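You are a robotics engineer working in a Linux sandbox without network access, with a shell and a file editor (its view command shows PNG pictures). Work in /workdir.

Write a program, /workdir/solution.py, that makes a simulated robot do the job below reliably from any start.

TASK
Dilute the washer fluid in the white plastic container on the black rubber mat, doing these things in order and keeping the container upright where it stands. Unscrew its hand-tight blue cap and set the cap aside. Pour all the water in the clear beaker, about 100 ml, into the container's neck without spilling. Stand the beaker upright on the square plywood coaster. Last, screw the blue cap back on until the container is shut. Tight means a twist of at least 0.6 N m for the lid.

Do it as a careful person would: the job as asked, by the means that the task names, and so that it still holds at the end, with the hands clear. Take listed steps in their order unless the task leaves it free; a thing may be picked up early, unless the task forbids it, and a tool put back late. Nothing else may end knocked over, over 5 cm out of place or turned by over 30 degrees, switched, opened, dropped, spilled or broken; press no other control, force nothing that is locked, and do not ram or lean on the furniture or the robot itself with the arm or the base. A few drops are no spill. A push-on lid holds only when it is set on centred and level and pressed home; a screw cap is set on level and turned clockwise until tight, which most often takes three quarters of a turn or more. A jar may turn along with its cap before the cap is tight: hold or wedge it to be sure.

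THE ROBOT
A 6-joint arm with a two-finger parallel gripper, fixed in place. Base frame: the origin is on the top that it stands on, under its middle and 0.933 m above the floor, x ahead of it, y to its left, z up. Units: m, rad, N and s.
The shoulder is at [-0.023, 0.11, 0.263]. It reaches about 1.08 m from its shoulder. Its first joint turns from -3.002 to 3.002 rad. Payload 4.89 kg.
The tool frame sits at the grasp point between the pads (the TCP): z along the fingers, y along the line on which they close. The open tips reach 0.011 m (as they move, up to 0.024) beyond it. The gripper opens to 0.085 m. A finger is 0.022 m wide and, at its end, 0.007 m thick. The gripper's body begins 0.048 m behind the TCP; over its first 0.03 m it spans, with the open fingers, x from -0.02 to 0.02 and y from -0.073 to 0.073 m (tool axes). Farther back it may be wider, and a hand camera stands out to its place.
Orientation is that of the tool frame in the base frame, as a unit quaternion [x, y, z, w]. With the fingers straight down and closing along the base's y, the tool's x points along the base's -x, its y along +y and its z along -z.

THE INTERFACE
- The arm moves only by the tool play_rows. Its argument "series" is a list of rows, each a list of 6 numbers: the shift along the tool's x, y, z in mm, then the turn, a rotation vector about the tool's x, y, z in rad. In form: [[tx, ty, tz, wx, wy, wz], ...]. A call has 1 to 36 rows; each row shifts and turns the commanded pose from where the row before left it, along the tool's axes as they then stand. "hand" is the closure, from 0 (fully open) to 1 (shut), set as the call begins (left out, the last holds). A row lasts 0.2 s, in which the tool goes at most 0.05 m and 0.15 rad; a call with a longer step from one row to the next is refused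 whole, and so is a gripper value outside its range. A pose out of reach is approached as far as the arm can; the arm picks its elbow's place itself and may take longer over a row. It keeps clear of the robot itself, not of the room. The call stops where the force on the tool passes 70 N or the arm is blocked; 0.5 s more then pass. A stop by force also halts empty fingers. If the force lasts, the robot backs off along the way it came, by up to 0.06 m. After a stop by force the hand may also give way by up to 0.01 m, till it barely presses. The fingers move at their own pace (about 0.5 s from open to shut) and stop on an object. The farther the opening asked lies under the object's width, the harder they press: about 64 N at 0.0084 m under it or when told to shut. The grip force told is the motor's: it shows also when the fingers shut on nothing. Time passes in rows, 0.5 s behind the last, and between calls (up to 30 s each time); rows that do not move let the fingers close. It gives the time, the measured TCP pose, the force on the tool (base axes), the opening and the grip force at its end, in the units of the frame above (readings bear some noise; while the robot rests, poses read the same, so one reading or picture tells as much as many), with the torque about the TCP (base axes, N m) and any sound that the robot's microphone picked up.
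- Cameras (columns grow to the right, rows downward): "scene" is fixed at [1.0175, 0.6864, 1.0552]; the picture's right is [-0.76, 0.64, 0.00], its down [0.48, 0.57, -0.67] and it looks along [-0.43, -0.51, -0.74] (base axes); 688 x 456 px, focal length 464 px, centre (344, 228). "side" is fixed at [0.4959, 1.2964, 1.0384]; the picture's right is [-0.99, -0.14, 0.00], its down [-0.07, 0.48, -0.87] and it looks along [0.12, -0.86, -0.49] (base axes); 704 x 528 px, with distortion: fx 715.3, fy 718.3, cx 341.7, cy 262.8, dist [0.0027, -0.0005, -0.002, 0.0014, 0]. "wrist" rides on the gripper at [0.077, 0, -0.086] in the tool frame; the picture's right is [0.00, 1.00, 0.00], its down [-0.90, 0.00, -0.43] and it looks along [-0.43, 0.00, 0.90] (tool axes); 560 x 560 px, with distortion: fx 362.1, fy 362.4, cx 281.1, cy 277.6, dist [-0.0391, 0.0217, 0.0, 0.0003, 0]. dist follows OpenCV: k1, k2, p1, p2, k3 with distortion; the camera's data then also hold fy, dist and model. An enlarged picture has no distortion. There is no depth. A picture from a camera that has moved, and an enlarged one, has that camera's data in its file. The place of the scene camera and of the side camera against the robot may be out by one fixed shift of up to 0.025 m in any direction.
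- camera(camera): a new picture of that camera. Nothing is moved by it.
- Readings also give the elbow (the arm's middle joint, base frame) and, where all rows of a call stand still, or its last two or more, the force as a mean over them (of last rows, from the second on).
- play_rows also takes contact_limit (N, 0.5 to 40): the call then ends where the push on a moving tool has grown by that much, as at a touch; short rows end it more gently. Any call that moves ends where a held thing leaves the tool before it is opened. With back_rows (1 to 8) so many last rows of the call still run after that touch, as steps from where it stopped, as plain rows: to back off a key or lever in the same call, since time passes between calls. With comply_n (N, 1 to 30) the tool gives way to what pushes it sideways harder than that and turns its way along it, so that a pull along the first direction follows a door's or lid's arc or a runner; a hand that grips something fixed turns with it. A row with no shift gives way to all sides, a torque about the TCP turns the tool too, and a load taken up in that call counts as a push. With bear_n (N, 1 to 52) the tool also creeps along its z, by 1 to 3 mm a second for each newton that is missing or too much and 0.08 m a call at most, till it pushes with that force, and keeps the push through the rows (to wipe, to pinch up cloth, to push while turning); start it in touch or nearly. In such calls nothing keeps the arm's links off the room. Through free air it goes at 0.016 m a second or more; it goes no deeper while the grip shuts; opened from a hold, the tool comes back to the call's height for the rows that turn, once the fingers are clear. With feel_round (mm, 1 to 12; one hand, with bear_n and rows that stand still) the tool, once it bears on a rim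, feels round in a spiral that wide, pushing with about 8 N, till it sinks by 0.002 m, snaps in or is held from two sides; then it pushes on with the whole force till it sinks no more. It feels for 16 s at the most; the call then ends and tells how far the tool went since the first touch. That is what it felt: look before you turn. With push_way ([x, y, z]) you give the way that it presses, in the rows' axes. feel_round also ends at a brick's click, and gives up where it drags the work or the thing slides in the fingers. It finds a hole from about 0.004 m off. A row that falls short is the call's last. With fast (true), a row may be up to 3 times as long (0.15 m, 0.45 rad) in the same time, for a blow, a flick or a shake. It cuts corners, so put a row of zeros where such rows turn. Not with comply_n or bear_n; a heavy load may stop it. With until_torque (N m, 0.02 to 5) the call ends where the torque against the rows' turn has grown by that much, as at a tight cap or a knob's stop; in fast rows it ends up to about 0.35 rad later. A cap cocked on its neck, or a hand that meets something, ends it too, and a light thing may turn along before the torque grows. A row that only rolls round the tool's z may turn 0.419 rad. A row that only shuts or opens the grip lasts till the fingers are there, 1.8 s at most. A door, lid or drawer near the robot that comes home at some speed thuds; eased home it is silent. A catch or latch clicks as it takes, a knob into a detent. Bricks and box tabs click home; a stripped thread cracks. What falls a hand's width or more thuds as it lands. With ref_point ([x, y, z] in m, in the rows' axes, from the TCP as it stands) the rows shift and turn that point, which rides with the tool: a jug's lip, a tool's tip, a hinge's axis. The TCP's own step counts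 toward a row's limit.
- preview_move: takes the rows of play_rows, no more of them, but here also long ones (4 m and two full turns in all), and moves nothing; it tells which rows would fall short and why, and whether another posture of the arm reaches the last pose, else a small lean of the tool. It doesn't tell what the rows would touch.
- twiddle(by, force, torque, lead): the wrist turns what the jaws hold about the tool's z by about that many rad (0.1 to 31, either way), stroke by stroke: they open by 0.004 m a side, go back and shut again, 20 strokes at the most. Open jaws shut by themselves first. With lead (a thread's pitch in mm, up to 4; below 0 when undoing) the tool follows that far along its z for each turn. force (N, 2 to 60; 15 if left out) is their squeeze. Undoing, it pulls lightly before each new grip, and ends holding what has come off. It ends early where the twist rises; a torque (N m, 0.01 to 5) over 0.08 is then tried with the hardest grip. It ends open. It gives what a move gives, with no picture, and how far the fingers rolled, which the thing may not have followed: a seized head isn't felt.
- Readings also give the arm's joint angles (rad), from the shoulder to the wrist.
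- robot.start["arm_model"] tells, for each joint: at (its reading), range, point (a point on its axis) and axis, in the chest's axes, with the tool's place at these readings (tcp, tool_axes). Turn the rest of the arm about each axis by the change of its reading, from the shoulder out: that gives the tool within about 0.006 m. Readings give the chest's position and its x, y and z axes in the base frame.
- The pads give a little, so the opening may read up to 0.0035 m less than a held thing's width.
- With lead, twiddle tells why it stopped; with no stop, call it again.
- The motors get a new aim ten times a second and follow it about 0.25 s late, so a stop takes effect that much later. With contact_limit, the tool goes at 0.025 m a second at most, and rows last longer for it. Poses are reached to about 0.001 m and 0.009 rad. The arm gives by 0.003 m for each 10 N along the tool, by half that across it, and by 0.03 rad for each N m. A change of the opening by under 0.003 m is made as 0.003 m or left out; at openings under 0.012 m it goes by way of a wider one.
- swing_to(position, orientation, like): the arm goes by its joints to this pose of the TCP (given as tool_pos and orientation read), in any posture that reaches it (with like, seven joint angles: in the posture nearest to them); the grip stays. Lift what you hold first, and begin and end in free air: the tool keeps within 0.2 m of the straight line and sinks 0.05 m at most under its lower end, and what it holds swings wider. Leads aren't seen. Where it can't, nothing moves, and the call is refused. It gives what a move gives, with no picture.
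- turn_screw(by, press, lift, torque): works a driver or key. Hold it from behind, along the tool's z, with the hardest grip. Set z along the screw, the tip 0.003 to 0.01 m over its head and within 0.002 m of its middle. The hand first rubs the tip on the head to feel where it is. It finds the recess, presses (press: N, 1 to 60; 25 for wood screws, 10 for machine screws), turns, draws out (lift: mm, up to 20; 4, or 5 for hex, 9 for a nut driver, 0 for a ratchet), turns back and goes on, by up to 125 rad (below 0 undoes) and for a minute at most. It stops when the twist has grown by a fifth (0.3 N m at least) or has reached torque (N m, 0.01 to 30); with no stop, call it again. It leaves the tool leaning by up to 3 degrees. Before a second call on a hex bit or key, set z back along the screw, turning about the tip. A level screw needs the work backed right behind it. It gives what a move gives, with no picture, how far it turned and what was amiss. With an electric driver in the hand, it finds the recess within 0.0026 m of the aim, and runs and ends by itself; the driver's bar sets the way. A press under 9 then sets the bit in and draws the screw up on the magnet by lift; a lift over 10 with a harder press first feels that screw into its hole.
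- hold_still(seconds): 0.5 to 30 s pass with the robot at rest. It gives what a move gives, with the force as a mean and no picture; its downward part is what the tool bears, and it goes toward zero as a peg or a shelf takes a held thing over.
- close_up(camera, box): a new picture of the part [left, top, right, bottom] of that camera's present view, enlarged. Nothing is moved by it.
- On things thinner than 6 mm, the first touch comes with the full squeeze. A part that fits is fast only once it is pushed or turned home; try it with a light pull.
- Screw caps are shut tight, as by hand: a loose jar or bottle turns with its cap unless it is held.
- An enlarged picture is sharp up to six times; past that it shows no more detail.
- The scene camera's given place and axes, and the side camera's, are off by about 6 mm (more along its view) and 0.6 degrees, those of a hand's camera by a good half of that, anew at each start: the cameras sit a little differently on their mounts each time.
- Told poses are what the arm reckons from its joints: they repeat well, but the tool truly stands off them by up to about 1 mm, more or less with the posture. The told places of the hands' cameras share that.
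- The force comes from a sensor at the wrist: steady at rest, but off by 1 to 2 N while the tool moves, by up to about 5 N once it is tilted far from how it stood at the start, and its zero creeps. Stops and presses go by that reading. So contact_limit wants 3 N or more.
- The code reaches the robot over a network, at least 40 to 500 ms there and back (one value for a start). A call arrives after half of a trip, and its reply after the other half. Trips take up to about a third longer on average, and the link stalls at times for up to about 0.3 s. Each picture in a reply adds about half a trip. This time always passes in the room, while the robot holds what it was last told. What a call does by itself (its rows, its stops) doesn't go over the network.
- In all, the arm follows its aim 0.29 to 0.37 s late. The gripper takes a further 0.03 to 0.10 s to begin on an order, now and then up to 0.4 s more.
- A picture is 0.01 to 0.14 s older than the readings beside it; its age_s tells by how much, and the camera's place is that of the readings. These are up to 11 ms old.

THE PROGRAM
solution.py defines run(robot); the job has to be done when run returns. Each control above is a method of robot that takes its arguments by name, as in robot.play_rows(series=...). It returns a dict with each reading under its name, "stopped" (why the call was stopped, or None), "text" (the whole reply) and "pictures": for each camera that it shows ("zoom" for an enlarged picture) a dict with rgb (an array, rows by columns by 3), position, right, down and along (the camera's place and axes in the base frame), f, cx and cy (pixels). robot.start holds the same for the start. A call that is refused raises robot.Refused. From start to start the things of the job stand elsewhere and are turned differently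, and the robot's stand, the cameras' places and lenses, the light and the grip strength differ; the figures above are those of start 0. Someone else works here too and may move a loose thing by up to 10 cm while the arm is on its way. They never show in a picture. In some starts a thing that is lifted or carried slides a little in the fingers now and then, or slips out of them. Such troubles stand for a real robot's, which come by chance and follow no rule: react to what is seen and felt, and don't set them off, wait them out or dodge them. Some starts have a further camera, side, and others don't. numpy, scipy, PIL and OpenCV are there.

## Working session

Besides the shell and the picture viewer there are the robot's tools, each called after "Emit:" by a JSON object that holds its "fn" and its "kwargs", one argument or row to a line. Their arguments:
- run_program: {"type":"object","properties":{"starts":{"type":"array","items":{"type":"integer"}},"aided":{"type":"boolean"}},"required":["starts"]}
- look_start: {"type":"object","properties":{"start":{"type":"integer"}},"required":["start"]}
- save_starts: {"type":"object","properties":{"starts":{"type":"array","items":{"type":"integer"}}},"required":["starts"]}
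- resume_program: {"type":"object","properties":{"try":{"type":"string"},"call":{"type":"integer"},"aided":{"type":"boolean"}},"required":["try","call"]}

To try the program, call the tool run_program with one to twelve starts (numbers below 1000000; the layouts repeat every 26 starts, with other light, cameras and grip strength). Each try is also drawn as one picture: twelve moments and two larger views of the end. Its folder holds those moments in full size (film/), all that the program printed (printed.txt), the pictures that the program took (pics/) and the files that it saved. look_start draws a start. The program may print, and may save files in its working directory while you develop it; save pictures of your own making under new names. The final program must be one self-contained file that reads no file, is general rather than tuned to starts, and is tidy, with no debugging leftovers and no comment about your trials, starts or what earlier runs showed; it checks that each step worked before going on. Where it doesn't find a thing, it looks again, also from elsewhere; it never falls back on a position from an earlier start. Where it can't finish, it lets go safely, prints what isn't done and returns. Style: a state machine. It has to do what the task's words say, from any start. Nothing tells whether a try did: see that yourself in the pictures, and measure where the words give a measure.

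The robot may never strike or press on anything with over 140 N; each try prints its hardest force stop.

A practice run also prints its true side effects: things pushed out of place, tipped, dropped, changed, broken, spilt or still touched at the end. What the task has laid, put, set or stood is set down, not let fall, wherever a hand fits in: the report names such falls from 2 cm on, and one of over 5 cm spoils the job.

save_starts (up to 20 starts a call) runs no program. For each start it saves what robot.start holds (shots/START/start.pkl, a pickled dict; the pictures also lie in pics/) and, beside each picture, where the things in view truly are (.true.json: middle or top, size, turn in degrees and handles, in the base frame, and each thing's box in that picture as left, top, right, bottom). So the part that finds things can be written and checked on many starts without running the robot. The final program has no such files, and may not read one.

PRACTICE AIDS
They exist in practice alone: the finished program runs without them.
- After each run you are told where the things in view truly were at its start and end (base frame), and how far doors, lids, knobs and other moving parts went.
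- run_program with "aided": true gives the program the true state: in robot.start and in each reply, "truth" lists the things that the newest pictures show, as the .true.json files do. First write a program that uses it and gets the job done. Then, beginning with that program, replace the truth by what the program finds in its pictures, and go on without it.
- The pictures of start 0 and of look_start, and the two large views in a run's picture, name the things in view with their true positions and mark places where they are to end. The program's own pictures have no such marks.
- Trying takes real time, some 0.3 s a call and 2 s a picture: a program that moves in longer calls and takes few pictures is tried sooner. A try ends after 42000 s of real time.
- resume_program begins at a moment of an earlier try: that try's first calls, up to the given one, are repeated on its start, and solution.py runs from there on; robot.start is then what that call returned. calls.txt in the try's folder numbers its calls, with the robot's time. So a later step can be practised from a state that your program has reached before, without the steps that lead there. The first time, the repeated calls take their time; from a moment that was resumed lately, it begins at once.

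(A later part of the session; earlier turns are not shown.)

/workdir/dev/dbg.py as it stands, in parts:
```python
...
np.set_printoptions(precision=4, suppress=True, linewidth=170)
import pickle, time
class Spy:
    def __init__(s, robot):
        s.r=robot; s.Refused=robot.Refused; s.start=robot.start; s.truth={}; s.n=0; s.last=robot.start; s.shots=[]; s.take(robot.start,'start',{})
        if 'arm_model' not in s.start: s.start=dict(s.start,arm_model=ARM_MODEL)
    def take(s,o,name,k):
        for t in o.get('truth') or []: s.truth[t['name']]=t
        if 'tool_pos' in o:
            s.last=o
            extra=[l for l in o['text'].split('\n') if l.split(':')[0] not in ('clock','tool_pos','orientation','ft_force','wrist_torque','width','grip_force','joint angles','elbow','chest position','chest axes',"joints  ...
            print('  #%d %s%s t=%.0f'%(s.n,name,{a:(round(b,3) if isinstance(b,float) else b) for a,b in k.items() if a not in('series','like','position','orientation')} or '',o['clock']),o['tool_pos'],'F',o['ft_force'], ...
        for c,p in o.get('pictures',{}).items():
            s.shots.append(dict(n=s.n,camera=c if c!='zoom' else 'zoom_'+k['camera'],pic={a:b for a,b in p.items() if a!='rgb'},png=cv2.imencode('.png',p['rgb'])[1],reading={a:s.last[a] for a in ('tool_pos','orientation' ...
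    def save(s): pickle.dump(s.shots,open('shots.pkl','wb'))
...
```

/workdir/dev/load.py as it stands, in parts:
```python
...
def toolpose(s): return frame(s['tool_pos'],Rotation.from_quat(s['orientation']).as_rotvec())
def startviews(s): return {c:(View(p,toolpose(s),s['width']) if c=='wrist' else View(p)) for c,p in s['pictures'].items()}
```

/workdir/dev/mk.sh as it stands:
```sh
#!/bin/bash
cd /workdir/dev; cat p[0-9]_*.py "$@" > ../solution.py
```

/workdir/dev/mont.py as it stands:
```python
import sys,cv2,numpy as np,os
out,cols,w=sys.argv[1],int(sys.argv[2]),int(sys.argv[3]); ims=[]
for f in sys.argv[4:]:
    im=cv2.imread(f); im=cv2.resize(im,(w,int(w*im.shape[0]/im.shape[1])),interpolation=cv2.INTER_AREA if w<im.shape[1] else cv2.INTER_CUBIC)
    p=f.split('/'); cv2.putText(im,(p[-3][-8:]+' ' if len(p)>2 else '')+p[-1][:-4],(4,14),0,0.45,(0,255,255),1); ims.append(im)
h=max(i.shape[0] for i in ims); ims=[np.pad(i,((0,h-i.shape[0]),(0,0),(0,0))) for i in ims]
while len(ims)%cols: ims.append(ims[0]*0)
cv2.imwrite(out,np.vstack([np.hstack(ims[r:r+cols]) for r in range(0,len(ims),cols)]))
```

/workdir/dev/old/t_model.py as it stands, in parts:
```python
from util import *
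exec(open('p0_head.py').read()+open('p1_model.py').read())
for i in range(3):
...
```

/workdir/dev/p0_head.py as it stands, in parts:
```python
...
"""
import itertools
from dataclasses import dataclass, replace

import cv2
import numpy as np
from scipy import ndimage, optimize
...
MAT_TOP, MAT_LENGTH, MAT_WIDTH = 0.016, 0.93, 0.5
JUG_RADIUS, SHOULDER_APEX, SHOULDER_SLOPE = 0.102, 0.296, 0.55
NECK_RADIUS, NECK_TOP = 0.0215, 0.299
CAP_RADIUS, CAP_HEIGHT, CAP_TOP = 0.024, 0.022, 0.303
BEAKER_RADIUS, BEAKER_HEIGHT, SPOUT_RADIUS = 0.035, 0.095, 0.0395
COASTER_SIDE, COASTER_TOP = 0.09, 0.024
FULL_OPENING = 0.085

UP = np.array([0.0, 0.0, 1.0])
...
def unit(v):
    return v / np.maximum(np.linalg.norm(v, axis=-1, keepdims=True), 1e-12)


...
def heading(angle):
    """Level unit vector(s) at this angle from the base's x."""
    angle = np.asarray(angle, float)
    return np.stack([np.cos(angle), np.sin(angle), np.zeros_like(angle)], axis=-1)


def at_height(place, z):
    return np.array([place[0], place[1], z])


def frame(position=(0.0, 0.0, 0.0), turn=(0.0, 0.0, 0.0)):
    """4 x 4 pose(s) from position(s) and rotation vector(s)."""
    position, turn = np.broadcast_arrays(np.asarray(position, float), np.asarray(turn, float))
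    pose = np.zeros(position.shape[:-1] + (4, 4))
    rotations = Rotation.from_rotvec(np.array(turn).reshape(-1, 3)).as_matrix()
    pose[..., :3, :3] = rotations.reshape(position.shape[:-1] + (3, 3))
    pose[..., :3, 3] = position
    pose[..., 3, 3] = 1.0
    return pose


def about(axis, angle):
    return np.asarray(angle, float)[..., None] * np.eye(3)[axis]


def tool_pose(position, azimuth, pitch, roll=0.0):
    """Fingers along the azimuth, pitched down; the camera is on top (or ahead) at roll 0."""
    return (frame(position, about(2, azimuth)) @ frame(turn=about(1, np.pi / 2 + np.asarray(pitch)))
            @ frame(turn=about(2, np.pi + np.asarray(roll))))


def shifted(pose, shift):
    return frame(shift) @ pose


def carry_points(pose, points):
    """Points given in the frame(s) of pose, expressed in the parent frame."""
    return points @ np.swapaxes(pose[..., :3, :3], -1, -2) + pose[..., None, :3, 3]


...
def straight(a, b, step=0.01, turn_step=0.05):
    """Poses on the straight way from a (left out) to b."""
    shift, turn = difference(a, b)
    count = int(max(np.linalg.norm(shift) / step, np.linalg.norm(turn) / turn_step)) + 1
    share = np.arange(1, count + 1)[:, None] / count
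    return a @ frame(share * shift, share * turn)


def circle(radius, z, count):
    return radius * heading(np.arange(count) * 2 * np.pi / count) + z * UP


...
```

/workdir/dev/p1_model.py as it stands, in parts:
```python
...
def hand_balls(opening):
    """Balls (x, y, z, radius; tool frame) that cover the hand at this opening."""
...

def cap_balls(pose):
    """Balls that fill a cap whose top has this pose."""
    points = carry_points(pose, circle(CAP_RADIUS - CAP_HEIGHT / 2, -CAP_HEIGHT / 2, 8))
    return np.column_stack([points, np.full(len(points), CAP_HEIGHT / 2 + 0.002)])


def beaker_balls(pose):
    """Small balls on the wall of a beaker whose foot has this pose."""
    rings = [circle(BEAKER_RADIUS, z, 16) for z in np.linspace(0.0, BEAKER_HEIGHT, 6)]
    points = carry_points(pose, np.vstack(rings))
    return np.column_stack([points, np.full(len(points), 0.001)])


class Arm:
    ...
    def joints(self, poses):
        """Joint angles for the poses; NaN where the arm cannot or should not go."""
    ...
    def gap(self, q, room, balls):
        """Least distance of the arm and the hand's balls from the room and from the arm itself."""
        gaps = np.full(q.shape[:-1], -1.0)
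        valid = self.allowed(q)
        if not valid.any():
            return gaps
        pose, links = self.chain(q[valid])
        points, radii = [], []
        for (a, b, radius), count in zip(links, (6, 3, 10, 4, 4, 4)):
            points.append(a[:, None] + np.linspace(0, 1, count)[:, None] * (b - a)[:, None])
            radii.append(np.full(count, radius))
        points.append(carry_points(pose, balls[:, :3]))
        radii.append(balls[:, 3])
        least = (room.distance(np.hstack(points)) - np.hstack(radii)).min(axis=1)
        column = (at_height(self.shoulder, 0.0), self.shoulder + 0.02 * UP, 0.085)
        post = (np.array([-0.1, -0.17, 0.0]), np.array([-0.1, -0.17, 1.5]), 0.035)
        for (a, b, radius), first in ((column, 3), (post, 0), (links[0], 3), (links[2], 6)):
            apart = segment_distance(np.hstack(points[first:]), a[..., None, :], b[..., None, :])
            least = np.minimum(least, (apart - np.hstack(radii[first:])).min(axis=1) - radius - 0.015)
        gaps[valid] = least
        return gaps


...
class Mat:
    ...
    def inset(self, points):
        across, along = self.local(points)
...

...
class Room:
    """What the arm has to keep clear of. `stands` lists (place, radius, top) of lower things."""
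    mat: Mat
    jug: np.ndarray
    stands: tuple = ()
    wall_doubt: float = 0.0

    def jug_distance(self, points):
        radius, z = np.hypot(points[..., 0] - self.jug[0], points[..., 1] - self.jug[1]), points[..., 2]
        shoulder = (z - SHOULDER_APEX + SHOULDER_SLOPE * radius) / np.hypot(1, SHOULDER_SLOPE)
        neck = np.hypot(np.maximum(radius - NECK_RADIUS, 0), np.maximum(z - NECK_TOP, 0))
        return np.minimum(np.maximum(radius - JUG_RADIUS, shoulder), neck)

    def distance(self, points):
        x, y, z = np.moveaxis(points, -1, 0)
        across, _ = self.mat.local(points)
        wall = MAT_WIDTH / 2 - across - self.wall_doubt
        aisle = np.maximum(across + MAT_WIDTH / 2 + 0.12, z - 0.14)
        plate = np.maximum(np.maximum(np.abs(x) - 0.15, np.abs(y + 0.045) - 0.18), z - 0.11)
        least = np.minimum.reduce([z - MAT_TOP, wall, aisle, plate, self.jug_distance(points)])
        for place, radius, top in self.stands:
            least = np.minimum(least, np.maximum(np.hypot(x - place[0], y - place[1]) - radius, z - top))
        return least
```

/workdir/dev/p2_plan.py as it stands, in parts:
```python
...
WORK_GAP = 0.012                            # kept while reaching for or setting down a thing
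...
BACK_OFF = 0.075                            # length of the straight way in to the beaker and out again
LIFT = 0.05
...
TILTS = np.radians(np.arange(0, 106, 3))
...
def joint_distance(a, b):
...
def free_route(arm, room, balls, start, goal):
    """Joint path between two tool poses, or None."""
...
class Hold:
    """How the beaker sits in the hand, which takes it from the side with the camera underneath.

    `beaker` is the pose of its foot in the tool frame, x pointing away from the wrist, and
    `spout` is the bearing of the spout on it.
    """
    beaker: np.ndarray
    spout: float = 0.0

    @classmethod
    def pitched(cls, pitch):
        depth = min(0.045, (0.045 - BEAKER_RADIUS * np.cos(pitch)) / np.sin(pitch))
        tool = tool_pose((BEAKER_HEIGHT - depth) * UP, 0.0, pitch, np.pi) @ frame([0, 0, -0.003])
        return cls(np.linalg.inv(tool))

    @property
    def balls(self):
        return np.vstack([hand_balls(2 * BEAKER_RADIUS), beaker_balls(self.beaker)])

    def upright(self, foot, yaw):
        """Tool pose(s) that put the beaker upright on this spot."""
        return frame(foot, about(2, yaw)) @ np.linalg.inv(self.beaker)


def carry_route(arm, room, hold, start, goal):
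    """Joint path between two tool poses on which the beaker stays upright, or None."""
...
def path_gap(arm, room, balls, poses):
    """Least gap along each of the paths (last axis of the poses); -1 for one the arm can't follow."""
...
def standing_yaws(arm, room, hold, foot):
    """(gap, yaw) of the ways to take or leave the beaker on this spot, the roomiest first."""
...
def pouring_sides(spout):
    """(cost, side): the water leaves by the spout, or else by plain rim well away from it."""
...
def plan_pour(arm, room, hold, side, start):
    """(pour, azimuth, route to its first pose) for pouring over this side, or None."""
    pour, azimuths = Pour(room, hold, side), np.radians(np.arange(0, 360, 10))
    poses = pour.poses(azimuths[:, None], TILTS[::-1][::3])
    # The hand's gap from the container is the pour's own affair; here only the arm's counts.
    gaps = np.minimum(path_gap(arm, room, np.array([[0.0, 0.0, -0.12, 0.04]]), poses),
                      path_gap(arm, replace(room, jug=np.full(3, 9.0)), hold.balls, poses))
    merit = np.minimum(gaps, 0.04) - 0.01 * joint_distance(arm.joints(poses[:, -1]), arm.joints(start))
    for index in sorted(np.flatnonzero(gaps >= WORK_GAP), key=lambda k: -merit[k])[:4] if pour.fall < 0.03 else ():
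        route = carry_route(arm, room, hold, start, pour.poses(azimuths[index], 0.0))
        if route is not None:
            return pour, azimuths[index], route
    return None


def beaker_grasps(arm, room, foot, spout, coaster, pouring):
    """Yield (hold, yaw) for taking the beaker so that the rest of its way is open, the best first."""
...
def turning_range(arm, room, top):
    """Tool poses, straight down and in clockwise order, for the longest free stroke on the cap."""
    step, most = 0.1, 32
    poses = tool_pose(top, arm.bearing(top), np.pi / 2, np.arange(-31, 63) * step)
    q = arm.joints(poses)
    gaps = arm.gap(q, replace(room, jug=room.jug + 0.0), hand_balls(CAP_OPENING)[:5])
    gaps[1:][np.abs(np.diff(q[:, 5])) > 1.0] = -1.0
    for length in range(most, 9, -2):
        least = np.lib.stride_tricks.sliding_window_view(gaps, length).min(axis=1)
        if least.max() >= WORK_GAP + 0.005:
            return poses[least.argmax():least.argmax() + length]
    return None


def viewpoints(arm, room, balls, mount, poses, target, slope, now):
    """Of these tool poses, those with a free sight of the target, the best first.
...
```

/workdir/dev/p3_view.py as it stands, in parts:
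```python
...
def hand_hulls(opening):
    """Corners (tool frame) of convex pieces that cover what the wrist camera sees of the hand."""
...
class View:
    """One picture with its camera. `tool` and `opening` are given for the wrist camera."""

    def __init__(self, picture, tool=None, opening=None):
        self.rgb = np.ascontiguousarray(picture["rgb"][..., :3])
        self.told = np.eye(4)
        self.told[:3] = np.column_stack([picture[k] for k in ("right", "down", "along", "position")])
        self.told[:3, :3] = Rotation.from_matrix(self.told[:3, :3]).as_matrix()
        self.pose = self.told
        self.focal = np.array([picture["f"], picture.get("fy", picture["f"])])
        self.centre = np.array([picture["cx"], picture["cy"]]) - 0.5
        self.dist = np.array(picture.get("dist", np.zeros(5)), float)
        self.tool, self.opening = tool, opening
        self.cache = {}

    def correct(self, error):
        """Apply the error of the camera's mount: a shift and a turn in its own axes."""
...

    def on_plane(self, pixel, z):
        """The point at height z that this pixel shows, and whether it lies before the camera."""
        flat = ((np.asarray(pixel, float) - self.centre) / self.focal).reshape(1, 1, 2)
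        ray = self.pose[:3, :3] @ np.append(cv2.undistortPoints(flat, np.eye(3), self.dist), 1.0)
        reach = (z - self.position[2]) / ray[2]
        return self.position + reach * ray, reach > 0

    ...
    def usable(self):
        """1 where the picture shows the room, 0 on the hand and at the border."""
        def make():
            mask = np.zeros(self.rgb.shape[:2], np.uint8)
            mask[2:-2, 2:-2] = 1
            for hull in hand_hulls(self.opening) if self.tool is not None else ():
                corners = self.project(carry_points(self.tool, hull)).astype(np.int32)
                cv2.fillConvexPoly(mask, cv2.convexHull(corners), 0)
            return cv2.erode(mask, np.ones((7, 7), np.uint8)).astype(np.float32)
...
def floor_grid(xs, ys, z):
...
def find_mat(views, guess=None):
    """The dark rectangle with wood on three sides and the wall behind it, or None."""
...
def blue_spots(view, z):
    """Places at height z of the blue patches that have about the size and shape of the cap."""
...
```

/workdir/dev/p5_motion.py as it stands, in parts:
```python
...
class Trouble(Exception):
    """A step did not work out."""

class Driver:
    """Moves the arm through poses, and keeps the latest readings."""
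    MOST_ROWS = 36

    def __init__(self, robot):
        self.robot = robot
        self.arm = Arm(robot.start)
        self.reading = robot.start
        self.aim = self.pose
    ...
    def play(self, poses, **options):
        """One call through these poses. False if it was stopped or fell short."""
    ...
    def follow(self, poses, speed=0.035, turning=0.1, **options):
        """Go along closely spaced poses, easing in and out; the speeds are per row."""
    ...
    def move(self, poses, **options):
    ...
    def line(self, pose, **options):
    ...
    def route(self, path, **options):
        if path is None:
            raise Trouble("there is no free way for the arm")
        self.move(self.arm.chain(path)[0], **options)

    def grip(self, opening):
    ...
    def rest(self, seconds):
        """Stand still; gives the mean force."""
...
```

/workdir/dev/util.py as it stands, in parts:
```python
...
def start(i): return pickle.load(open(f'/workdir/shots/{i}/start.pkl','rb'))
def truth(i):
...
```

```bash
cd /workdir/dev
python3 - <<'E'
s=open('p2_plan.py').read()
s=s.replace("gaps = arm.gap(q, replace(room, jug=room.jug + 0.0), hand_balls(CAP_OPENING)[:5])","gaps = arm.gap(q, room.without_jug, hand_balls(CAP_OPENING))")
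s=s.replace("replace(room, jug=np.full(3, 9.0))","room.without_jug")
open('p2_plan.py','w').write(s)
s=open('p1_model.py').read()
s=s.replace('''    def jug_distance(self, points):''','''    @property
    def without_jug(self):
        return replace(self, jug=np.full(3, 9.0))

    def jug_distance(self, points):''')
open('p1_model.py','w').write(s)
s=open('p0_head.py').read()
s=s.replace("FULL_OPENING = 0.085","THREAD_LEAD = 0.003 / (2 * np.pi)\nFULL_OPENING, CAP_OPENING = 0.085, 0.066")
s=s.replace("import itertools\nfrom dataclasses import dataclass, replace\n","import itertools\nfrom collections import Counter\nfrom dataclasses import dataclass, replace\nfrom enum import Enum, auto\n")
s=s.replace('''def frame(position''','''def apart(a, b):
    """Level distance."""
    return np.linalg.norm((a - b)[..., :2], axis=-1)


def frame(position''')
open('p0_head.py','w').write(s)
s=open('p1_model.py').read()
s=s.replace("apart = segment_distance","spacing = segment_distance").replace("(apart - np.hstack","(spacing - np.hstack")
open('p1_model.py','w').write(s)
s=open('p3_view.py').read()
s=s.replace('''    """One picture with its camera. `tool` and `opening` are given for the wrist camera."""

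    def __init__(self, picture, tool=None, opening=None):''','''    """One picture with its camera.

    For the wrist camera, `tool` is the tool's pose and `hulls` are the convex pieces (corners in
    the tool frame) that hide the room: the hand and what it holds.
    """

    def __init__(self, picture, tool=None, hulls=()):''')
s=s.replace("self.tool, self.opening = tool, opening","self.tool, self.hulls = tool, hulls")
s=s.replace("for hull in hand_hulls(self.opening) if self.tool is not None else ():","for hull in self.hulls:")
s=s.replace('''    def on_plane(self, pixel, z):
        """The point at height z that this pixel shows, and whether it lies before the camera."""
        flat = ((np.asarray(pixel, float) - self.centre) / self.focal).reshape(1, 1, 2)
        ray = self.pose[:3, :3] @ np.append(cv2.undistortPoints(flat, np.eye(3), self.dist), 1.0)
''','''    def rays(self, pixels):
        """Unit vectors, in the camera's axes, along which these pixels look."""
        flat = ((np.asarray(pixels, float) - self.centre) / self.focal).reshape(-1, 1, 2)
        flat = cv2.undistortPoints(flat, np.eye(3), self.dist)[:, 0]
        return unit(np.column_stack([flat, np.ones(len(flat))]))

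    def clear_rays(self):
        """Rays through the parts of the picture that lie farthest from the hand and the border."""
        space = cv2.distanceTransform(self.usable.astype(np.uint8), cv2.DIST_L2, 3)[::20, ::20]
        rows, columns = np.nonzero(space > 0.85 * space.max())
        return self.rays(20 * np.column_stack([columns, rows]))[::len(rows) // 8 + 1]

    def on_plane(self, pixel, z):
        """The point at height z that this pixel shows, and whether it lies before the camera."""
        ray = self.pose[:3, :3] @ self.rays(pixel)[0]
''')
open('p3_view.py','w').write(s)
s=open('load.py').read()
s=s.replace("View(p,toolpose(s),s['width'])","View(p,toolpose(s),hand_hulls(s['width']))")
open('load.py','w').write(s)
E
cat > p6_job.py <<'E'


# ------------------------------------------------------------------------------------- the job

GRIP_ABOVE_CAP = 0.003                      # the TCP stands this far over the top of a gripped cap
OVER_CAP = 0.05
TIGHT_TORQUE = 0.95
FLOW_START, POUR_END = np.radians(56), TILTS[-1]


class Bench:
    """What is known of the things on the bench, and the looking and reaching that all steps use."""

    def __init__(self, robot):
        self.robot = robot
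        self.driver = Driver(robot)
        self.arm = self.driver.arm
        self.first_pose = self.driver.pose
        self.mount = np.linalg.inv(self.first_pose) @ View(robot.start["pictures"]["wrist"]).pose
        self.mount_error = np.zeros(6)
        self.mat, self.wall_doubt = None, 0.04
        self.jug = self.beaker = self.coaster = None    # where they stand, if known and not held
        self.spout = 0.0                                # bearing of the standing beaker's spout
        self.cap = None                                 # the top of the cap while it lies aside
        self.hold = None                                # the beaker in the hand
        self.held_cap = None                            # pose of the cap's top in the tool frame

    @property
    def room(self):
        stands = [(self.beaker, SPOUT_RADIUS, MAT_TOP + BEAKER_HEIGHT + 0.008),
                  (self.coaster, COASTER_SIDE / np.sqrt(2), COASTER_TOP),
                  (self.cap, CAP_RADIUS, MAT_TOP + CAP_HEIGHT)]
        if self.beaker is None and self.hold is None:
            stands.append((self.mat.middle, MAT_LENGTH, MAT_TOP + BEAKER_HEIGHT))
        return Room(self.mat, self.jug, tuple(s for s in stands if s[0] is not None), self.wall_doubt)

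    @property
    def balls(self):
        if self.hold is not None:
            return self.hold.balls
        hand = hand_balls(self.driver.width)
        return hand if self.held_cap is None else np.vstack([hand, cap_balls(self.held_cap)])

    @property
    def hulls(self):
        hulls = hand_hulls(self.driver.width)
        if self.hold is not None:
            hulls.append(beaker_balls(self.hold.beaker)[:, :3])
        if self.held_cap is not None:
            hulls.append(carry_points(self.held_cap, cap_rims(0.003)))
        return hulls

    def way_to(self, pose):
        if self.hold is not None:
            return carry_route(self.arm, self.room, self.hold, self.driver.aim, pose)
        return free_route(self.arm, self.room, self.balls, self.driver.aim, pose)

    def travel(self, route):
        self.driver.route(route, **({} if self.hold is None else {"speed": 0.025, "turning": 0.08}))

    def go_to_first(self, poses):
        """Go to the first of these poses to which a way is free, and return it."""
        for pose in poses[:8]:
            route = self.way_to(pose)
            if route is not None:
                self.travel(route)
                return pose
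        raise Trouble("there is no free way for the arm")

    def picture(self):
        self.driver.rest(0.5)
        picture = self.robot.camera(camera="wrist")["pictures"]["wrist"]
        return View(picture, self.driver.pose, self.hulls).correct(self.mount_error)

    def look(self, target, distance, slope, earlier=(), rays=None):
        """Picture of the target from about this far and this steeply, away from earlier views."""
        if rays is None:
            rays = View(self.robot.start["pictures"]["wrist"], self.first_pose, self.hulls).clear_rays()
        if self.hold is not None:
            turns = self.hold.upright(np.zeros(3), np.radians(np.arange(0, 360, 10)))
        else:
            azimuth, pitch, roll = np.radians(np.mgrid[0:360:30, 50:91:20, 0:360:30]).reshape(3, -1)
            turns, rays = tool_pose(np.zeros(3), azimuth, pitch, roll), rays[len(rays) // 2:][:1]
        turns[:, :3, 3] = target
        sights = carry_points(self.mount, np.vstack([rays * distance * scale for scale in (1.0, 1.2)]))
        poses = (turns[:, None] @ frame(-sights)).reshape(-1, 4, 4)
        for view in earlier:
            poses = poses[np.linalg.norm((poses @ self.mount)[:, :3, 3] - view.position, axis=-1) > 0.4 * distance]
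        self.go_to_first(viewpoints(self.arm, self.room, self.balls, self.mount, poses, target,
                                    np.radians(slope), self.driver.aim))
        return self.picture()

    def overview(self, earlier=()):
        """Pictures that cover the mat."""
        along = heading(self.mat.back + np.pi / 2)
        targets = [self.mat.middle + share * MAT_LENGTH * along for share in (-0.3, 0.0, 0.3)]
        if apart(targets[0], self.driver.aim[:3, 3]) > apart(targets[-1], self.driver.aim[:3, 3]):
            targets.reverse()
        views = []
        for target in targets:
            try:
                views.append(self.look(target, 0.48, 65, earlier))
            except NoWay:
                continue
        return views

    def locate(self, name, find, guess, distance, slope):
        """Pose of a thing from a close look. Where it isn't at the guess, the mat is searched."""
        close, wide = [], []
        for _ in range(6):
            if guess is None:
                views = self.overview(wide)
                wide = views
                found = find(views, self.mat)
            else:
                close.append(self.look(guess, distance, slope, close[-2:]))
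                found = find(close[-1:], self.mat)
                if found is not None and apart(found[:3, 3], guess) < 0.04:
                    return found
                if found is None and len(close) == 1:
                    continue
            guess = None if found is None else found[:3, 3]
        raise Trouble(f"the {name} is not to be found")

    def locate_beaker(self):
        guess, self.beaker = self.beaker, None
        self.note_beaker(self.locate("beaker", find_beaker, guess, 0.28, 60))

    def note_beaker(self, pose):
        self.beaker, self.spout = pose[:3, 3], np.arctan2(pose[1, 0], pose[0, 0])

    def locate_coaster(self):
        self.coaster = self.locate("coaster", find_coaster, self.coaster, 0.3, 60)[:3, 3]

    def locate_neck(self):
        self.jug = self.locate("container's neck", find_neck, at_height(self.jug, NECK_TOP), 0.2, 60)[:3, 3]

    def free_spots(self, clearance):
        """Places on the mat at least this far from every thing, the most open first."""
        grid = floor_grid(np.linspace(-0.18, 0.14, 9), np.linspace(-0.4, 0.4, 21), 0.0).reshape(-1, 3)
        spots = carry_points(frame(self.mat.middle, about(2, self.mat.back)), grid)
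        space = np.min([apart(spots, self.jug) - JUG_RADIUS]
                       + [apart(spots, place) - radius for place, radius, _ in self.room.stands], axis=0)
        merit = np.minimum(space, 0.22) - 0.2 * np.abs(apart(spots, self.arm.shoulder) - 0.6)
        return spots[[k for k in np.argsort(-merit) if space[k] > clearance]]

    def touch_down(self, pose):
        """Lower what is held till it stands. Gives how far above this pose that was."""
        self.driver.line(shifted(pose, 0.012 * UP), speed=0.01, contact_limit=8)
        if self.driver.follow(straight(self.driver.aim, shifted(pose, -0.014 * UP)), speed=0.002, contact_limit=4):
            raise Trouble("nothing bears what was to be set down")
        return self.driver.pose[2, 3] - pose[2, 3]
E
cat > p7_states.py <<'E'


class State(Enum):
    SURVEY = auto()
    CALIBRATE = auto()
    FIND_THINGS = auto()
    UNSCREW = auto()
    SET_CAP_ASIDE = auto()
    TAKE_BEAKER = auto()
    POUR = auto()
    STAND_BEAKER = auto()
    PARK_BEAKER = auto()
    FETCH_CAP = auto()
    SET_CAP_ON = auto()
    TIGHTEN = auto()
    CLEAR = auto()
    DONE = auto()


class Job(Bench):
    """The state machine. Each state is a method that gives the next state or raises Trouble."""
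    MOST_VISITS = 8

    def __init__(self, robot):
        super().__init__(robot)
        self.views = []
        self.cap_on_jug, self.poured, self.stood, self.shut = True, False, False, False

    def run(self):
        state, visits = State.SURVEY, Counter()
        while state is not State.DONE:
            visits[state] += 1
            print(state.name)
            state = getattr(self, state.name.lower())()

    def survey(self):
        pictures = self.robot.start["pictures"]
        views = [View(pictures["wrist"], self.first_pose, self.hulls), View(pictures["scene"])]
        mat = find_mat(views)
        spots = [spot for view in views for spot in blue_spots(view, CAP_TOP - 0.008) if mat.inset(spot) > 0]
        self.mat, self.jug = mat, spots[0]
        return State.CALIBRATE

    def calibrate(self):
        self.jug = self.locate("cap", find_cap_on_jug, at_height(self.jug, CAP_TOP), 0.3, 70)[:3, 3]
        wide = self.overview()
        self.mat, self.wall_doubt = find_mat(wide, self.mat) or self.mat, 0.012
        views = []
        for ray in unit(np.array([[-0.5, -0.5, 1.0], [0.5, -0.5, 1.0]])):
            views.append(self.look(self.jug, 0.33, 65, views, ray[None]))
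        stroke = turning_range(self.arm, self.room, self.jug + OVER_CAP * UP)
        for pose in stroke[[0, len(stroke) // 2, -1]]:
            self.go_to_first([pose])
            views.append(self.picture())
        self.mount_error, self.jug = fit_mount(views + wide, self.jug)
        self.views = [view.correct(self.mount_error) for view in wide]
        self.mat, self.wall_doubt = find_mat(self.views, self.mat) or self.mat, -0.005
        return State.FIND_THINGS

    def find_things(self):
        beaker, coaster = find_beaker(self.views, self.mat), find_coaster(self.views, self.mat)
        self.beaker = None if beaker is None else beaker[:3, 3]
        self.coaster = None if coaster is None else coaster[:3, 3]
        self.locate_beaker()
        self.locate_coaster()
        return State.UNSCREW

    def reach_cap(self, pose, find):
        """Bring the open fingers round the cap from above; False if it is no longer there."""
        self.go_to_first([shifted(pose, OVER_CAP * UP)])
        found = find([self.picture()], self.mat)
        if found is None or apart(found[:3, 3], pose[:3, 3]) > 0.02:
            return None
        pose = pose.copy()
        pose[:2, 3] = found[:2, 3]
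        self.driver.line(pose, speed=0.008, contact_limit=6)
        return found[:3, 3]

    def grip_cap(self):
        self.driver.grip(0.0)
        if abs(self.driver.width - 2 * CAP_RADIUS) > 0.004:
            raise Trouble("the cap is not between the fingers")

    def unscrew(self):
        driver = self.driver
        stroke = turning_range(self.arm, self.room, at_height(self.jug, CAP_TOP + GRIP_ABOVE_CAP))[::-1]
        self.jug = self.reach_cap(stroke[0], find_cap_on_jug)
        stroke[:, :2, 3] = self.jug[:2]
        rise = np.arange(len(stroke))[:, None] * 0.1 * THREAD_LEAD * UP
        for _ in range(6):
            self.grip_cap()
            driver.move(frame(rise) @ stroke)
            stroke = shifted(stroke, rise[-1])
            if driver.follow(straight(driver.aim, shifted(driver.aim, 0.008 * UP)), speed=0.001, contact_limit=5):
                break
            driver.line(stroke[-1])
            driver.grip(CAP_OPENING)
            driver.move(stroke[::-1], turning=0.14)
        else:
            raise Trouble("the cap does not come off")
        self.held_cap, self.cap_on_jug = frame([0, 0, GRIP_ABOVE_CAP], about(0, np.pi)), False
        driver.line(shifted(driver.aim, OVER_CAP * UP), speed=0.008)
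        self.check_cap()
        return State.SET_CAP_ASIDE

    def check_cap(self):
        self.held_cap = cap_in_hand(self.picture(), self.held_cap)

    def cap_poses(self, top):
        """Poses of the level cap's top on this place that the hand can reach from above, the best first."""
        held = frame([0, 0, GRIP_ABOVE_CAP], about(0, np.pi)) if self.held_cap is None else self.held_cap
        poses = frame(top, about(2, np.radians(np.arange(0, 360, 15)))) @ np.linalg.inv(held)
        ways = frame(about(2, np.array([0.0, OVER_CAP]))) @ poses[:, None]
        gaps = path_gap(self.arm, replace(self.room.without_jug if top[2] > 0.2 else self.room, floor=False), hand_balls(FULL_OPENING), ways)
        cost = joint_distance(self.arm.joints(poses), self.driver.joints) + 20 * np.maximum(0.05 - gaps, 0.0)
        return poses[[k for k in np.argsort(cost) if gaps[k] >= WORK_GAP]]

    def set_cap_aside(self):
        for spot in self.free_spots(0.1):
            top = spot + CAP_HEIGHT * UP
            poses = self.cap_poses(top)
            if len(poses):
                break
        pose = shifted(self.go_to_first(shifted(poses, OVER_CAP * UP)), -OVER_CAP * UP)
        self.check_cap()
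        print("above", self.touch_down(pose))
        self.driver.grip(FULL_OPENING)
        self.held_cap = None
        self.driver.line(shifted(pose, OVER_CAP * UP), speed=0.015)
        self.cap = top
        self.picture()
        return State.TAKE_BEAKER

    def take_beaker(self):
        driver = self.driver
        self.locate_beaker()
        foot, self.beaker = self.beaker, None
        room = replace(self.room, stands=self.room.stands[:-1])
        self.beaker = foot
        for hold, yaw in itertools.islice(beaker_grasps(self.arm, room, foot, self.spout, self.coaster, not self.poured), 8):
            route = self.way_to(hold.upright(foot, yaw) @ frame([0, 0, -BACK_OFF]))
            if route is not None:
                break
        else:
            raise Trouble("the beaker is out of reach")
        print("hold pitch", np.degrees(np.arcsin(-hold.beaker[2, 2])), "spout", np.degrees(hold.spout))
        self.travel(route)
        found = find_beaker([self.picture()], self.mat)
        if found is None or apart(found[:3, 3], foot) > 0.012:
            self.beaker = foot if found is None else found[:3, 3]
            return State.TAKE_BEAKER
        driver.line(hold.upright(foot, yaw), speed=0.01, contact_limit=5)
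        self.picture()
        driver.grip(0.0)
        if abs(driver.width - 2 * BEAKER_RADIUS) > 0.004:
            raise Trouble("the beaker is not between the fingers")
        self.hold, self.beaker = hold, None
        driver.line(shifted(driver.aim, LIFT * UP), speed=0.01)
        self.check_hold()
        return State.STAND_BEAKER if self.poured else State.POUR

    def check_hold(self):
        self.hold = beaker_in_hand(self.picture(), self.hold)

    def pour(self):
        driver = self.driver
        self.locate_neck()
        self.check_hold()
        for _, side in pouring_sides(self.hold.spout):
            plan = plan_pour(self.arm, self.room, self.hold, side, driver.aim)
            if plan:
                break
        else:
            raise Trouble("no pour")
        pour, azimuth, route = plan
        print("pour side", np.degrees(side), "fall", pour.fall)
        self.travel(route)
        before = driver.rest(2)
        driver.move(pour.poses(azimuth, np.linspace(0, FLOW_START - 0.15, 25)[1:]), speed=0.01, turning=0.05)
        self.check_hold()
        if not DRY:
            driver.line(pour.poses(azimuth, FLOW_START), speed=0.01, turning=0.05)
            driver.play(pour.poses(azimuth, np.linspace(FLOW_START, POUR_END, 37)[1:]))
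            driver.rest(2)
            driver.move(pour.poses(azimuth, np.linspace(POUR_END, FLOW_START - 0.15, 25)[1:]), speed=0.01, turning=0.08)
        driver.move(pour.poses(azimuth, np.linspace(FLOW_START - 0.15, 0, 25)[1:]), speed=0.01, turning=0.08)
        print("weight", driver.rest(2) - before)
        self.poured = True
        return State.STAND_BEAKER

    def stand_beaker(self):
        driver = self.driver
        self.locate_coaster()
        self.check_hold()
        yaws = np.array([yaw for _, yaw in standing_yaws(self.arm, self.room, self.hold, self.coaster)])
        pose = shifted(self.go_to_first(self.hold.upright(self.coaster + LIFT * UP, yaws)), -LIFT * UP)
        found = find_coaster([self.picture()], self.mat)
        if found is not None and apart(found[:3, 3], self.coaster) > 0.01:
            return State.STAND_BEAKER
        print("above", self.touch_down(pose))
        driver.grip(FULL_OPENING)
        self.hold = None
        driver.line(driver.aim @ frame([0, 0, -BACK_OFF]), speed=0.01)
        self.beaker = self.coaster
        self.picture()
        self.look(self.coaster, 0.3, 60)
        self.stood = True
        return State.FETCH_CAP

    def fetch_cap(self):
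        self.cap = self.locate("cap", find_cap_aside, self.cap, 0.25, 70)[:3, 3]
        top, self.cap = self.cap, None
        pose = self.cap_poses(top)[0]
        self.cap = top
        if self.reach_cap(pose, find_cap_aside) is None:
            return State.FETCH_CAP
        self.grip_cap()
        self.held_cap, self.cap = frame([0, 0, GRIP_ABOVE_CAP], about(0, np.pi)), None
        self.driver.line(shifted(self.driver.aim, OVER_CAP * UP), speed=0.01)
        self.check_cap()
        return State.SET_CAP_ON

    def set_cap_on(self):
        self.locate_neck()
        poses = self.cap_poses(at_height(self.jug, CAP_TOP + 0.003))
        pose = shifted(self.go_to_first(shifted(poses, OVER_CAP * UP)), -OVER_CAP * UP)
        self.check_cap()
        return State.DONE


def run(robot):
    Job(robot).run()
E
python3 - <<'E'
s=open('/workdir/dev/p1_model.py').read()
s=s.replace('''    wall_doubt: float = 0.0
''','''    wall_doubt: float = 0.0
    floor: bool = True
''').replace("[z - MAT_TOP, wall","[z - MAT_TOP + (0.0 if self.floor else 0.05), wall")
s=s.replace('''def cap_balls(pose):''','''def cap_rims(margin=0.0):
    """Points on the cap's upper and lower edge, from the middle of its top."""
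    return np.vstack([circle(CAP_RADIUS + margin, z, 48) for z in (margin, -CAP_HEIGHT - margin)])


def cap_balls(pose):''')
open('/workdir/dev/p1_model.py','w').write(s)
s=open('/workdir/dev/p5_motion.py').read()
s=s.replace('''class Driver:''','''class NoWay(Trouble):
    """The arm can't get where it is wanted; nothing has moved."""


class Driver:''')
s=s.replace('''        if path is None:
            raise Trouble("there is no free way for the arm")
''','')
open('/workdir/dev/p5_motion.py','w').write(s)
s=open('/workdir/dev/p6_job.py').read()
s=s.replace('raise Trouble("there is no free way','raise NoWay("there is no free way')
open('/workdir/dev/p6_job.py','w').write(s)
E
cat > stub.py <<'E'

DRY=True
SPY=None
def _t(n): return SPY.truth.get(n)
def _pose(n,z):
    t=_t(n)
    return None if t is None else frame(at_height(t['centre'],z),about(2,np.radians(t['yaw'])))
def find_beaker(views,mat): return _pose('water beaker',MAT_TOP)
def find_coaster(views,mat): return _pose('blank coaster',COASTER_TOP)
def find_neck(views,mat): return _pose('washer fluid container',NECK_TOP)
def find_cap_on_jug(views,mat): return _pose('washer fluid container',CAP_TOP)
def find_cap_aside(views,mat): return _pose('lid',MAT_TOP+CAP_HEIGHT)
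def fit_mount(views,jug): return np.zeros(6),at_height(_t('washer fluid container')['centre'],CAP_TOP)
def cap_in_hand(view,held):
    t=_t('lid'); print('    cap in hand',t and (np.linalg.inv(view.tool)@np.append(t['centre'],1))[:3],t and t['tilt']); return held
def beaker_in_hand(view,hold):
    t=_t('water beaker'); print('    beaker in hand off',(np.linalg.inv(view.tool@hold.beaker)@np.append(t['centre'],1))[:3]-[0,0,0.0475],t['tilt']); return hold
def run(robot):
    global SPY
    SPY=Spy(robot); job=Job(SPY); SPY.job=job
    try: job.run()
    except Exception:
        import traceback; print(traceback.format_exc())
    SPY.save()
E
python3 - <<'E'
s=open('/workdir/dev/dbg.py').read()
s=s.replace("        for t in o.get('truth') or []: s.truth[t['name']]=t\n","""        for t in o.get('truth') or []:
            old=s.truth.get(t['name'])
            if old and np.linalg.norm(np.subtract(old['centre'],t['centre']))>0.003 and abs(old['centre'][2]-t['centre'][2])<0.002: print('    MOVED',t['name'],old['centre'],'->',t['centre'],old.get('yaw'),t.get('yaw'))
            s.truth[t['name']]=t
""")
s=s.replace("tag=getattr(s,'tag','')))","seen=[t['name'] for t in o.get('truth') or []],tag=[f.name for f in traceback.extract_stack() if f.filename==traceback.extract_stack()[-1].filename][1:-2],job={a:(getattr(s.job,a) if not hasattr(getattr(s.job,a),'__dataclass_fields__') else dict(getattr(s.job,a).__dict__)) for a in ('mat','jug','beaker','coaster','cap','hold','held_cap','mount_error')} if s.job else None))")
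s=s.replace("s.r=robot;","s.job=None; s.r=robot;").replace("import pickle, time","import pickle, time, traceback")
s=s.replace("            print('  #%d","            if not(name=='hold_still' and k['seconds']<1): print('  #%d")
open('/workdir/dev/dbg.py','w').write(s)
E
./mk.sh dbg.py stub.py; python3 -c "import ast;ast.parse(open('/workdir/solution.py').read())"
```

```text
(no output)
```

Emit:
{"fn": "run_program", "kwargs": {
  "starts": [0],
  "aided": true
}}

```text
start 0: the program ran to its end; ended at 136 s after 58 calls; force stops 0; side effects: none; picture: runs/018_start0/film.png
truly, at the start (base frame, m): washer fluid container middle [0.59, 0.055, 0.158], turned -138.0 degrees; water beaker middle [0.883, 0.225, 0.064], turned 8.0 degrees; blank coaster middle [0.988, 0.153, 0.02], turned 128.0 degrees
truly, at the end (base frame, m): washer fluid container middle [0.59, 0.055, 0.158], turned -138.0 degrees; water beaker middle [0.883, 0.225, 0.064], turned 8.0 degrees; blank coaster middle [0.988, 0.153, 0.02], turned 127.0 degrees; lid middle [0.56, -0.332, 0.027], turned -177.0 degrees; rubber work mat middle [0.774, -0.039, 0.008], turned 135.0 degrees
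truly, parts that move: tool chest wide drawer slides from 0 (shut) to 330 (open) mm: 0 at the start, 0 to 0 on the way, 0 at the end
.1, -0.6, 0.6] M [0.06, 0.0, 0.0] w 0.0475 g 63.4 mean force: [-0.07, -0.76, 0.76]
  #45 play_rows t=111 [0.5894, 0.0551, 0.3083] F [-4.5, -1.2, 3.5] M [0.08, 0.16, 0.0] w 0.0475 g 63.3 
  #46 play_rows{'contact_limit': 5} t=114 [0.59, 0.0549, 0.3143] F [-3.7, 1.1, -1.3] M [0.13, 0.04, -0.02] w 0.0475 g 64.0 
  #47 play_rows t=117 [0.5901, 0.0546, 0.3656] F [0.0, -0.8, -0.4] M [0.1, 0.03, -0.02] w 0.0475 g 63.6 
    cap in hand [-0.0009  0.0004  0.0135] 0
SET_CAP_ASIDE
  #50 play_rows t=124 [0.5594, -0.3319, 0.0902] F [0.2, -0.3, 0.5] M [0.05, 0.06, 0.02] w 0.0475 g 63.7 
    cap in hand [-0.0005  0.0001  0.0132] 0
  #53 play_rows{'contact_limit': 8} t=128 [0.5597, -0.3315, 0.0522] F [-0.3, -0.6, 0.6] M [0.08, -0.04, 0.02] w 0.0475 g 64.1 
  #54 play_rows{'contact_limit': 4} t=131 [0.5596, -0.3317, 0.0408] F [-0.3, -1.3, 1.6] M [0.14, -0.03, 0.01] w 0.0475 g 63.7 stopped in row 10: the force on the tool changed by as much as was asked; the commanded pose now lies on the row's line, as far along as the tool got
above -0.00019999999999999185
  #55 play_rows{'hand': 0.0} t=132 [0.5596, -0.3317, 0.0407] F [-0.4, -1.1, 1.0] M [0.15, -0.05, 0.0] w 0.0853 g 0.1 mean force: [-0.27, -1.24, 1.03]
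  #56 play_rows t=134 [0.5595, -0.3314, 0.0908] F [-0.2, -0.9, -0.3] M [0.12, -0.01, 0.0] w 0.0853 g 0.1 
TAKE_BEAKER
Traceback (most recent call last):
  File "solution.py", line 1241, in run
    try: job.run()
         ~~~~~~~^^
  File "solution.py", line 994, in run
    state = getattr(self, state.name.lower())()
  File "solution.py", line 1096, in take_beaker
    self.locate_beaker()
    ~~~~~~~~~~~~~~~~~~^^
  File "solution.py", line 935, in locate_beaker
    self.note_beaker(self.locate("beaker", find_beaker, guess, 0.28, 60))
                     ~~~~~~~~~~~^^^^^^^^^^^^^^^^^^^^^^^^^^^^^^^^^^^^^^^^
  File "solution.py", line 924, in locate
    close.append(self.look(guess, distance, slope, close[-2:]))
                 ~~~~~~~~~^^^^^^^^^^^^^^^^^^^^^^^^^^^^^^^^^^^^
  File "solution.py", line 897, in look
    self.go_to_first(viewpoints(self.arm, self.room, self.balls, self.mount, poses, target,
    ~~~~~~~~~~~~~~~~^^^^^^^^^^^^^^^^^^^^^^^^^^^^^^^^^^^^^^^^^^^^^^^^^^^^^^^^^^^^^^^^^^^^^^^
  File "solution.py", line 876, in go_to_first
    raise NoWay("there is no free way for the arm")
<run_path>.NoWay: there is no free way for the arm
```

```bash
cd /workdir/dev; python3 - <<'E'
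s=open('p1_model.py').read()
s=s.replace("    floor: bool = True\n","    floor: float = MAT_TOP\n").replace("[z - MAT_TOP + (0.0 if self.floor else 0.05), wall","[z - self.floor, wall")
open('p1_model.py','w').write(s)
s=open('p6_job.py').read()
s=s.replace('''        if self.beaker is None and self.hold is None:
            stands.append((self.mat.middle, MAT_LENGTH, MAT_TOP + BEAKER_HEIGHT))
''','')
s=s.replace('''        self.go_to_first(viewpoints(self.arm, self.room, self.balls, self.mount, poses, target,
                                    np.radians(slope), self.driver.aim))''','''        # An empty hand stays above the beaker's height, wherever the beaker may stand by now.
        room = self.room if self.hold is not None else replace(self.room, floor=MAT_TOP + BEAKER_HEIGHT)
        self.go_to_first(viewpoints(self.arm, room, self.balls, self.mount, poses, target,
                                    np.radians(slope), self.driver.aim))''')
s=s.replace('''        guess, self.beaker = self.beaker, None
        self.note_beaker(self.locate("beaker", find_beaker, guess, 0.28, 60))''','''        self.note_beaker(self.locate("beaker", find_beaker, self.beaker, 0.3, 60))''')
open('p6_job.py','w').write(s)
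s=open('p7_states.py').read()
s=s.replace("replace(self.room.without_jug if top[2] > 0.2 else self.room, floor=False)","replace(self.room.without_jug if top[2] > 0.2 else self.room, floor=-1.0)")
s=s.replace("room = replace(self.room, stands=self.room.stands[:-1])","room = self.room")
open('p7_states.py','w').write(s)
E
./mk.sh dbg.py stub.py; cut -c1-250 ../runs/018_start0/printed.txt | head -50; ls ../runs/018_start0; python3 mont.py ../work/a.png 5 380 ../runs/018_start0/pics/*wrist.png
```

```text
  #0 start t=0 [0.2404, 0.3044, 0.5787] F [0.0, 0.0, 0.0] M [0.0, 0.0, 0.0] w 0.0853 g 0.0 
SURVEY
CALIBRATE
  #1 play_rows t=7 [0.4838, 0.1296, 0.5362] F [-1.4, 0.2, 0.4] M [-0.04, -0.12, 0.08] w 0.0853 g 0.0 
  #4 play_rows t=12 [0.4994, 0.0106, 0.4206] F [-0.8, 0.4, 0.1] M [-0.08, -0.01, 0.13] w 0.0853 g 0.1 
  #7 play_rows t=17 [0.5597, -0.0334, 0.4513] F [-1.3, -0.6, 0.3] M [0.06, -0.12, 0.07] w 0.0853 g 0.0 
  #10 play_rows t=21 [0.7394, 0.0834, 0.4371] F [-1.3, -1.2, 1.2] M [0.13, -0.1, 0.08] w 0.0853 g 0.0 
  #13 play_rows t=28 [0.5158, 0.1945, 0.5172] F [-0.4, -0.8, -0.1] M [0.11, -0.05, 0.0] w 0.0853 g 0.0 
  #16 play_rows t=34 [0.5849, 0.2146, 0.5168] F [0.3, -0.8, 0.0] M [0.09, 0.05, 0.01] w 0.0853 g 0.0 
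  #19 play_rows t=43 [0.5907, 0.0554, 0.3528] F [-0.1, -0.6, 0.2] M [0.09, 0.01, 0.03] w 0.0853 g 0.1 
  #22 play_rows t=49 [0.5906, 0.0557, 0.3528] F [-0.2, 0.1, 0.4] M [-0.01, -0.02, 0.01] w 0.0853 g 0.0 
  #25 play_rows t=56 [0.5903, 0.0553, 0.3532] F [0.0, -0.5, 0.4] M [0.06, 0.02, 0.01] w 0.0853 g 0.0 
FIND_THINGS
  #28 play_rows t=62 [0.8449, 0.0544, 0.1873] F [-2.4, -0.9, 3.4] M [-0.15, -0.13, -0.13] w 0.0853 g 0.1 
  #31 play_rows t=67 [0.89, 0.0504, 0.2519] F [-2.7, -0.7, 2.8] M [-0.04, -0.06, -0.06] w 0.0853 g 0.0 
UNSCREW
  #34 play_rows t=74 [0.5903, 0.0553, 0.3559] F [-0.4, -0.5, -0.4] M [0.07, -0.05, 0.0] w 0.0853 g 0.0 
  #37 play_rows{'contact_limit': 6} t=79 [0.5906, 0.0548, 0.3062] F [-0.4, -0.7, 0.3] M [0.08, -0.05, 0.0] w 0.0853 g 0.0 
  #38 play_rows{'hand': 1.0} t=81 [0.5903, 0.0553, 0.3069] F [-0.3, 0.1, 2.9] M [-0.01, 0.04, 0.0] w 0.0475 g 61.6 mean force: [-0.47, -0.05, 2.43]
  #39 play_rows t=89 [0.5894, 0.0551, 0.3089] F [-3.6, 1.8, 7.9] M [0.03, 0.02, -0.05] w 0.0475 g 61.7 
  #40 play_rows{'contact_limit': 5} t=91 [0.5894, 0.0551, 0.3089] F [-0.5, 0.1, -0.1] M [0.04, -0.02, -0.03] w 0.0475 g 61.9 stopped in row 9: the force on the tool changed by as much as was asked; the commanded pose now lies on the row's line, as fa
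  #41 play_rows t=93 [0.5895, 0.0551, 0.3089] F [-6.4, -0.2, 3.7] M [0.04, 0.0, -0.03] w 0.0475 g 61.5 
  #42 play_rows{'hand': 0.224} t=95 [0.5894, 0.0551, 0.3089] F [-0.1, -0.6, 0.3] M [0.06, 0.0, 0.0] w 0.0664 g 0.1 mean force: [-0.2, -0.42, 0.47]
  #43 play_rows t=101 [0.5909, 0.0556, 0.3068] F [-0.1, -0.7, 0.2] M [0.09, 0.0, 0.0] w 0.0664 g 0.1 
  #44 play_rows{'hand': 1.0} t=103 [0.5909, 0.0555, 0.3072] F [0.1, -0.6, 0.6] M [0.06, 0.0, 0.0] w 0.0475 g 63.4 mean force: [-0.07, -0.76, 0.76]
  #45 play_rows t=111 [0.5894, 0.0551, 0.3083] F [-4.5, -1.2, 3.5] M [0.08, 0.16, 0.0] w 0.0475 g 63.3 
  #46 play_rows{'contact_limit': 5} t=114 [0.59, 0.0549, 0.3143] F [-3.7, 1.1, -1.3] M [0.13, 0.04, -0.02] w 0.0475 g 64.0 
  #47 play_rows t=117 [0.5901, 0.0546, 0.3656] F [0.0, -0.8, -0.4] M [0.1, 0.03, -0.02] w 0.0475 g 63.6 
    cap in hand [-0.0009  0.0004  0.0135] 0
SET_CAP_ASIDE
  #50 play_rows t=124 [0.5594, -0.3319, 0.0902] F [0.2, -0.3, 0.5] M [0.05, 0.06, 0.02] w 0.0475 g 63.7 
    cap in hand [-0.0005  0.0001  0.0132] 0
  #53 play_rows{'contact_limit': 8} t=128 [0.5597, -0.3315, 0.0522] F [-0.3, -0.6, 0.6] M [0.08, -0.04, 0.02] w 0.0475 g 64.1 
  #54 play_rows{'contact_limit': 4} t=131 [0.5596, -0.3317, 0.0408] F [-0.3, -1.3, 1.6] M [0.14, -0.03, 0.01] w 0.0475 g 63.7 stopped in row 10: the force on the tool changed by as much as was asked; the commanded pose now lies on the row's line, as 
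above -0.00019999999999999185
  #55 play_rows{'hand': 0.0} t=132 [0.5596, -0.3317, 0.0407] F [-0.4, -1.1, 1.0] M [0.15, -0.05, 0.0] w 0.0853 g 0.1 mean force: [-0.27, -1.24, 1.03]
  #56 play_rows t=134 [0.5595, -0.3314, 0.0908] F [-0.2, -0.9, -0.3] M [0.12, -0.01, 0.0] w 0.0853 g 0.1 
TAKE_BEAKER
Traceback (most recent call last):
  File "solution.py", line 1241, in run
    try: job.run()
         ~~~~~~~^^
  File "solution.py", line 994, in run
    state = getattr(self, state.name.lower())()
  File "solution.py", line 1096, in take_beaker
    self.locate_beaker()
    ~~~~~~~~~~~~~~~~~~^^
  File "solution.py", line 935, in locate_beaker
    self.note_beaker(self.locate("beaker", find_beaker, guess, 0.28, 60))
                     ~~~~~~~~~~~^^^^^^^^^^^^^^^^^^^^^^^^^^^^^^^^^^^^^^^^
calls.txt
film
film.png
pics
printed.txt
shots.pkl
solution.py
```

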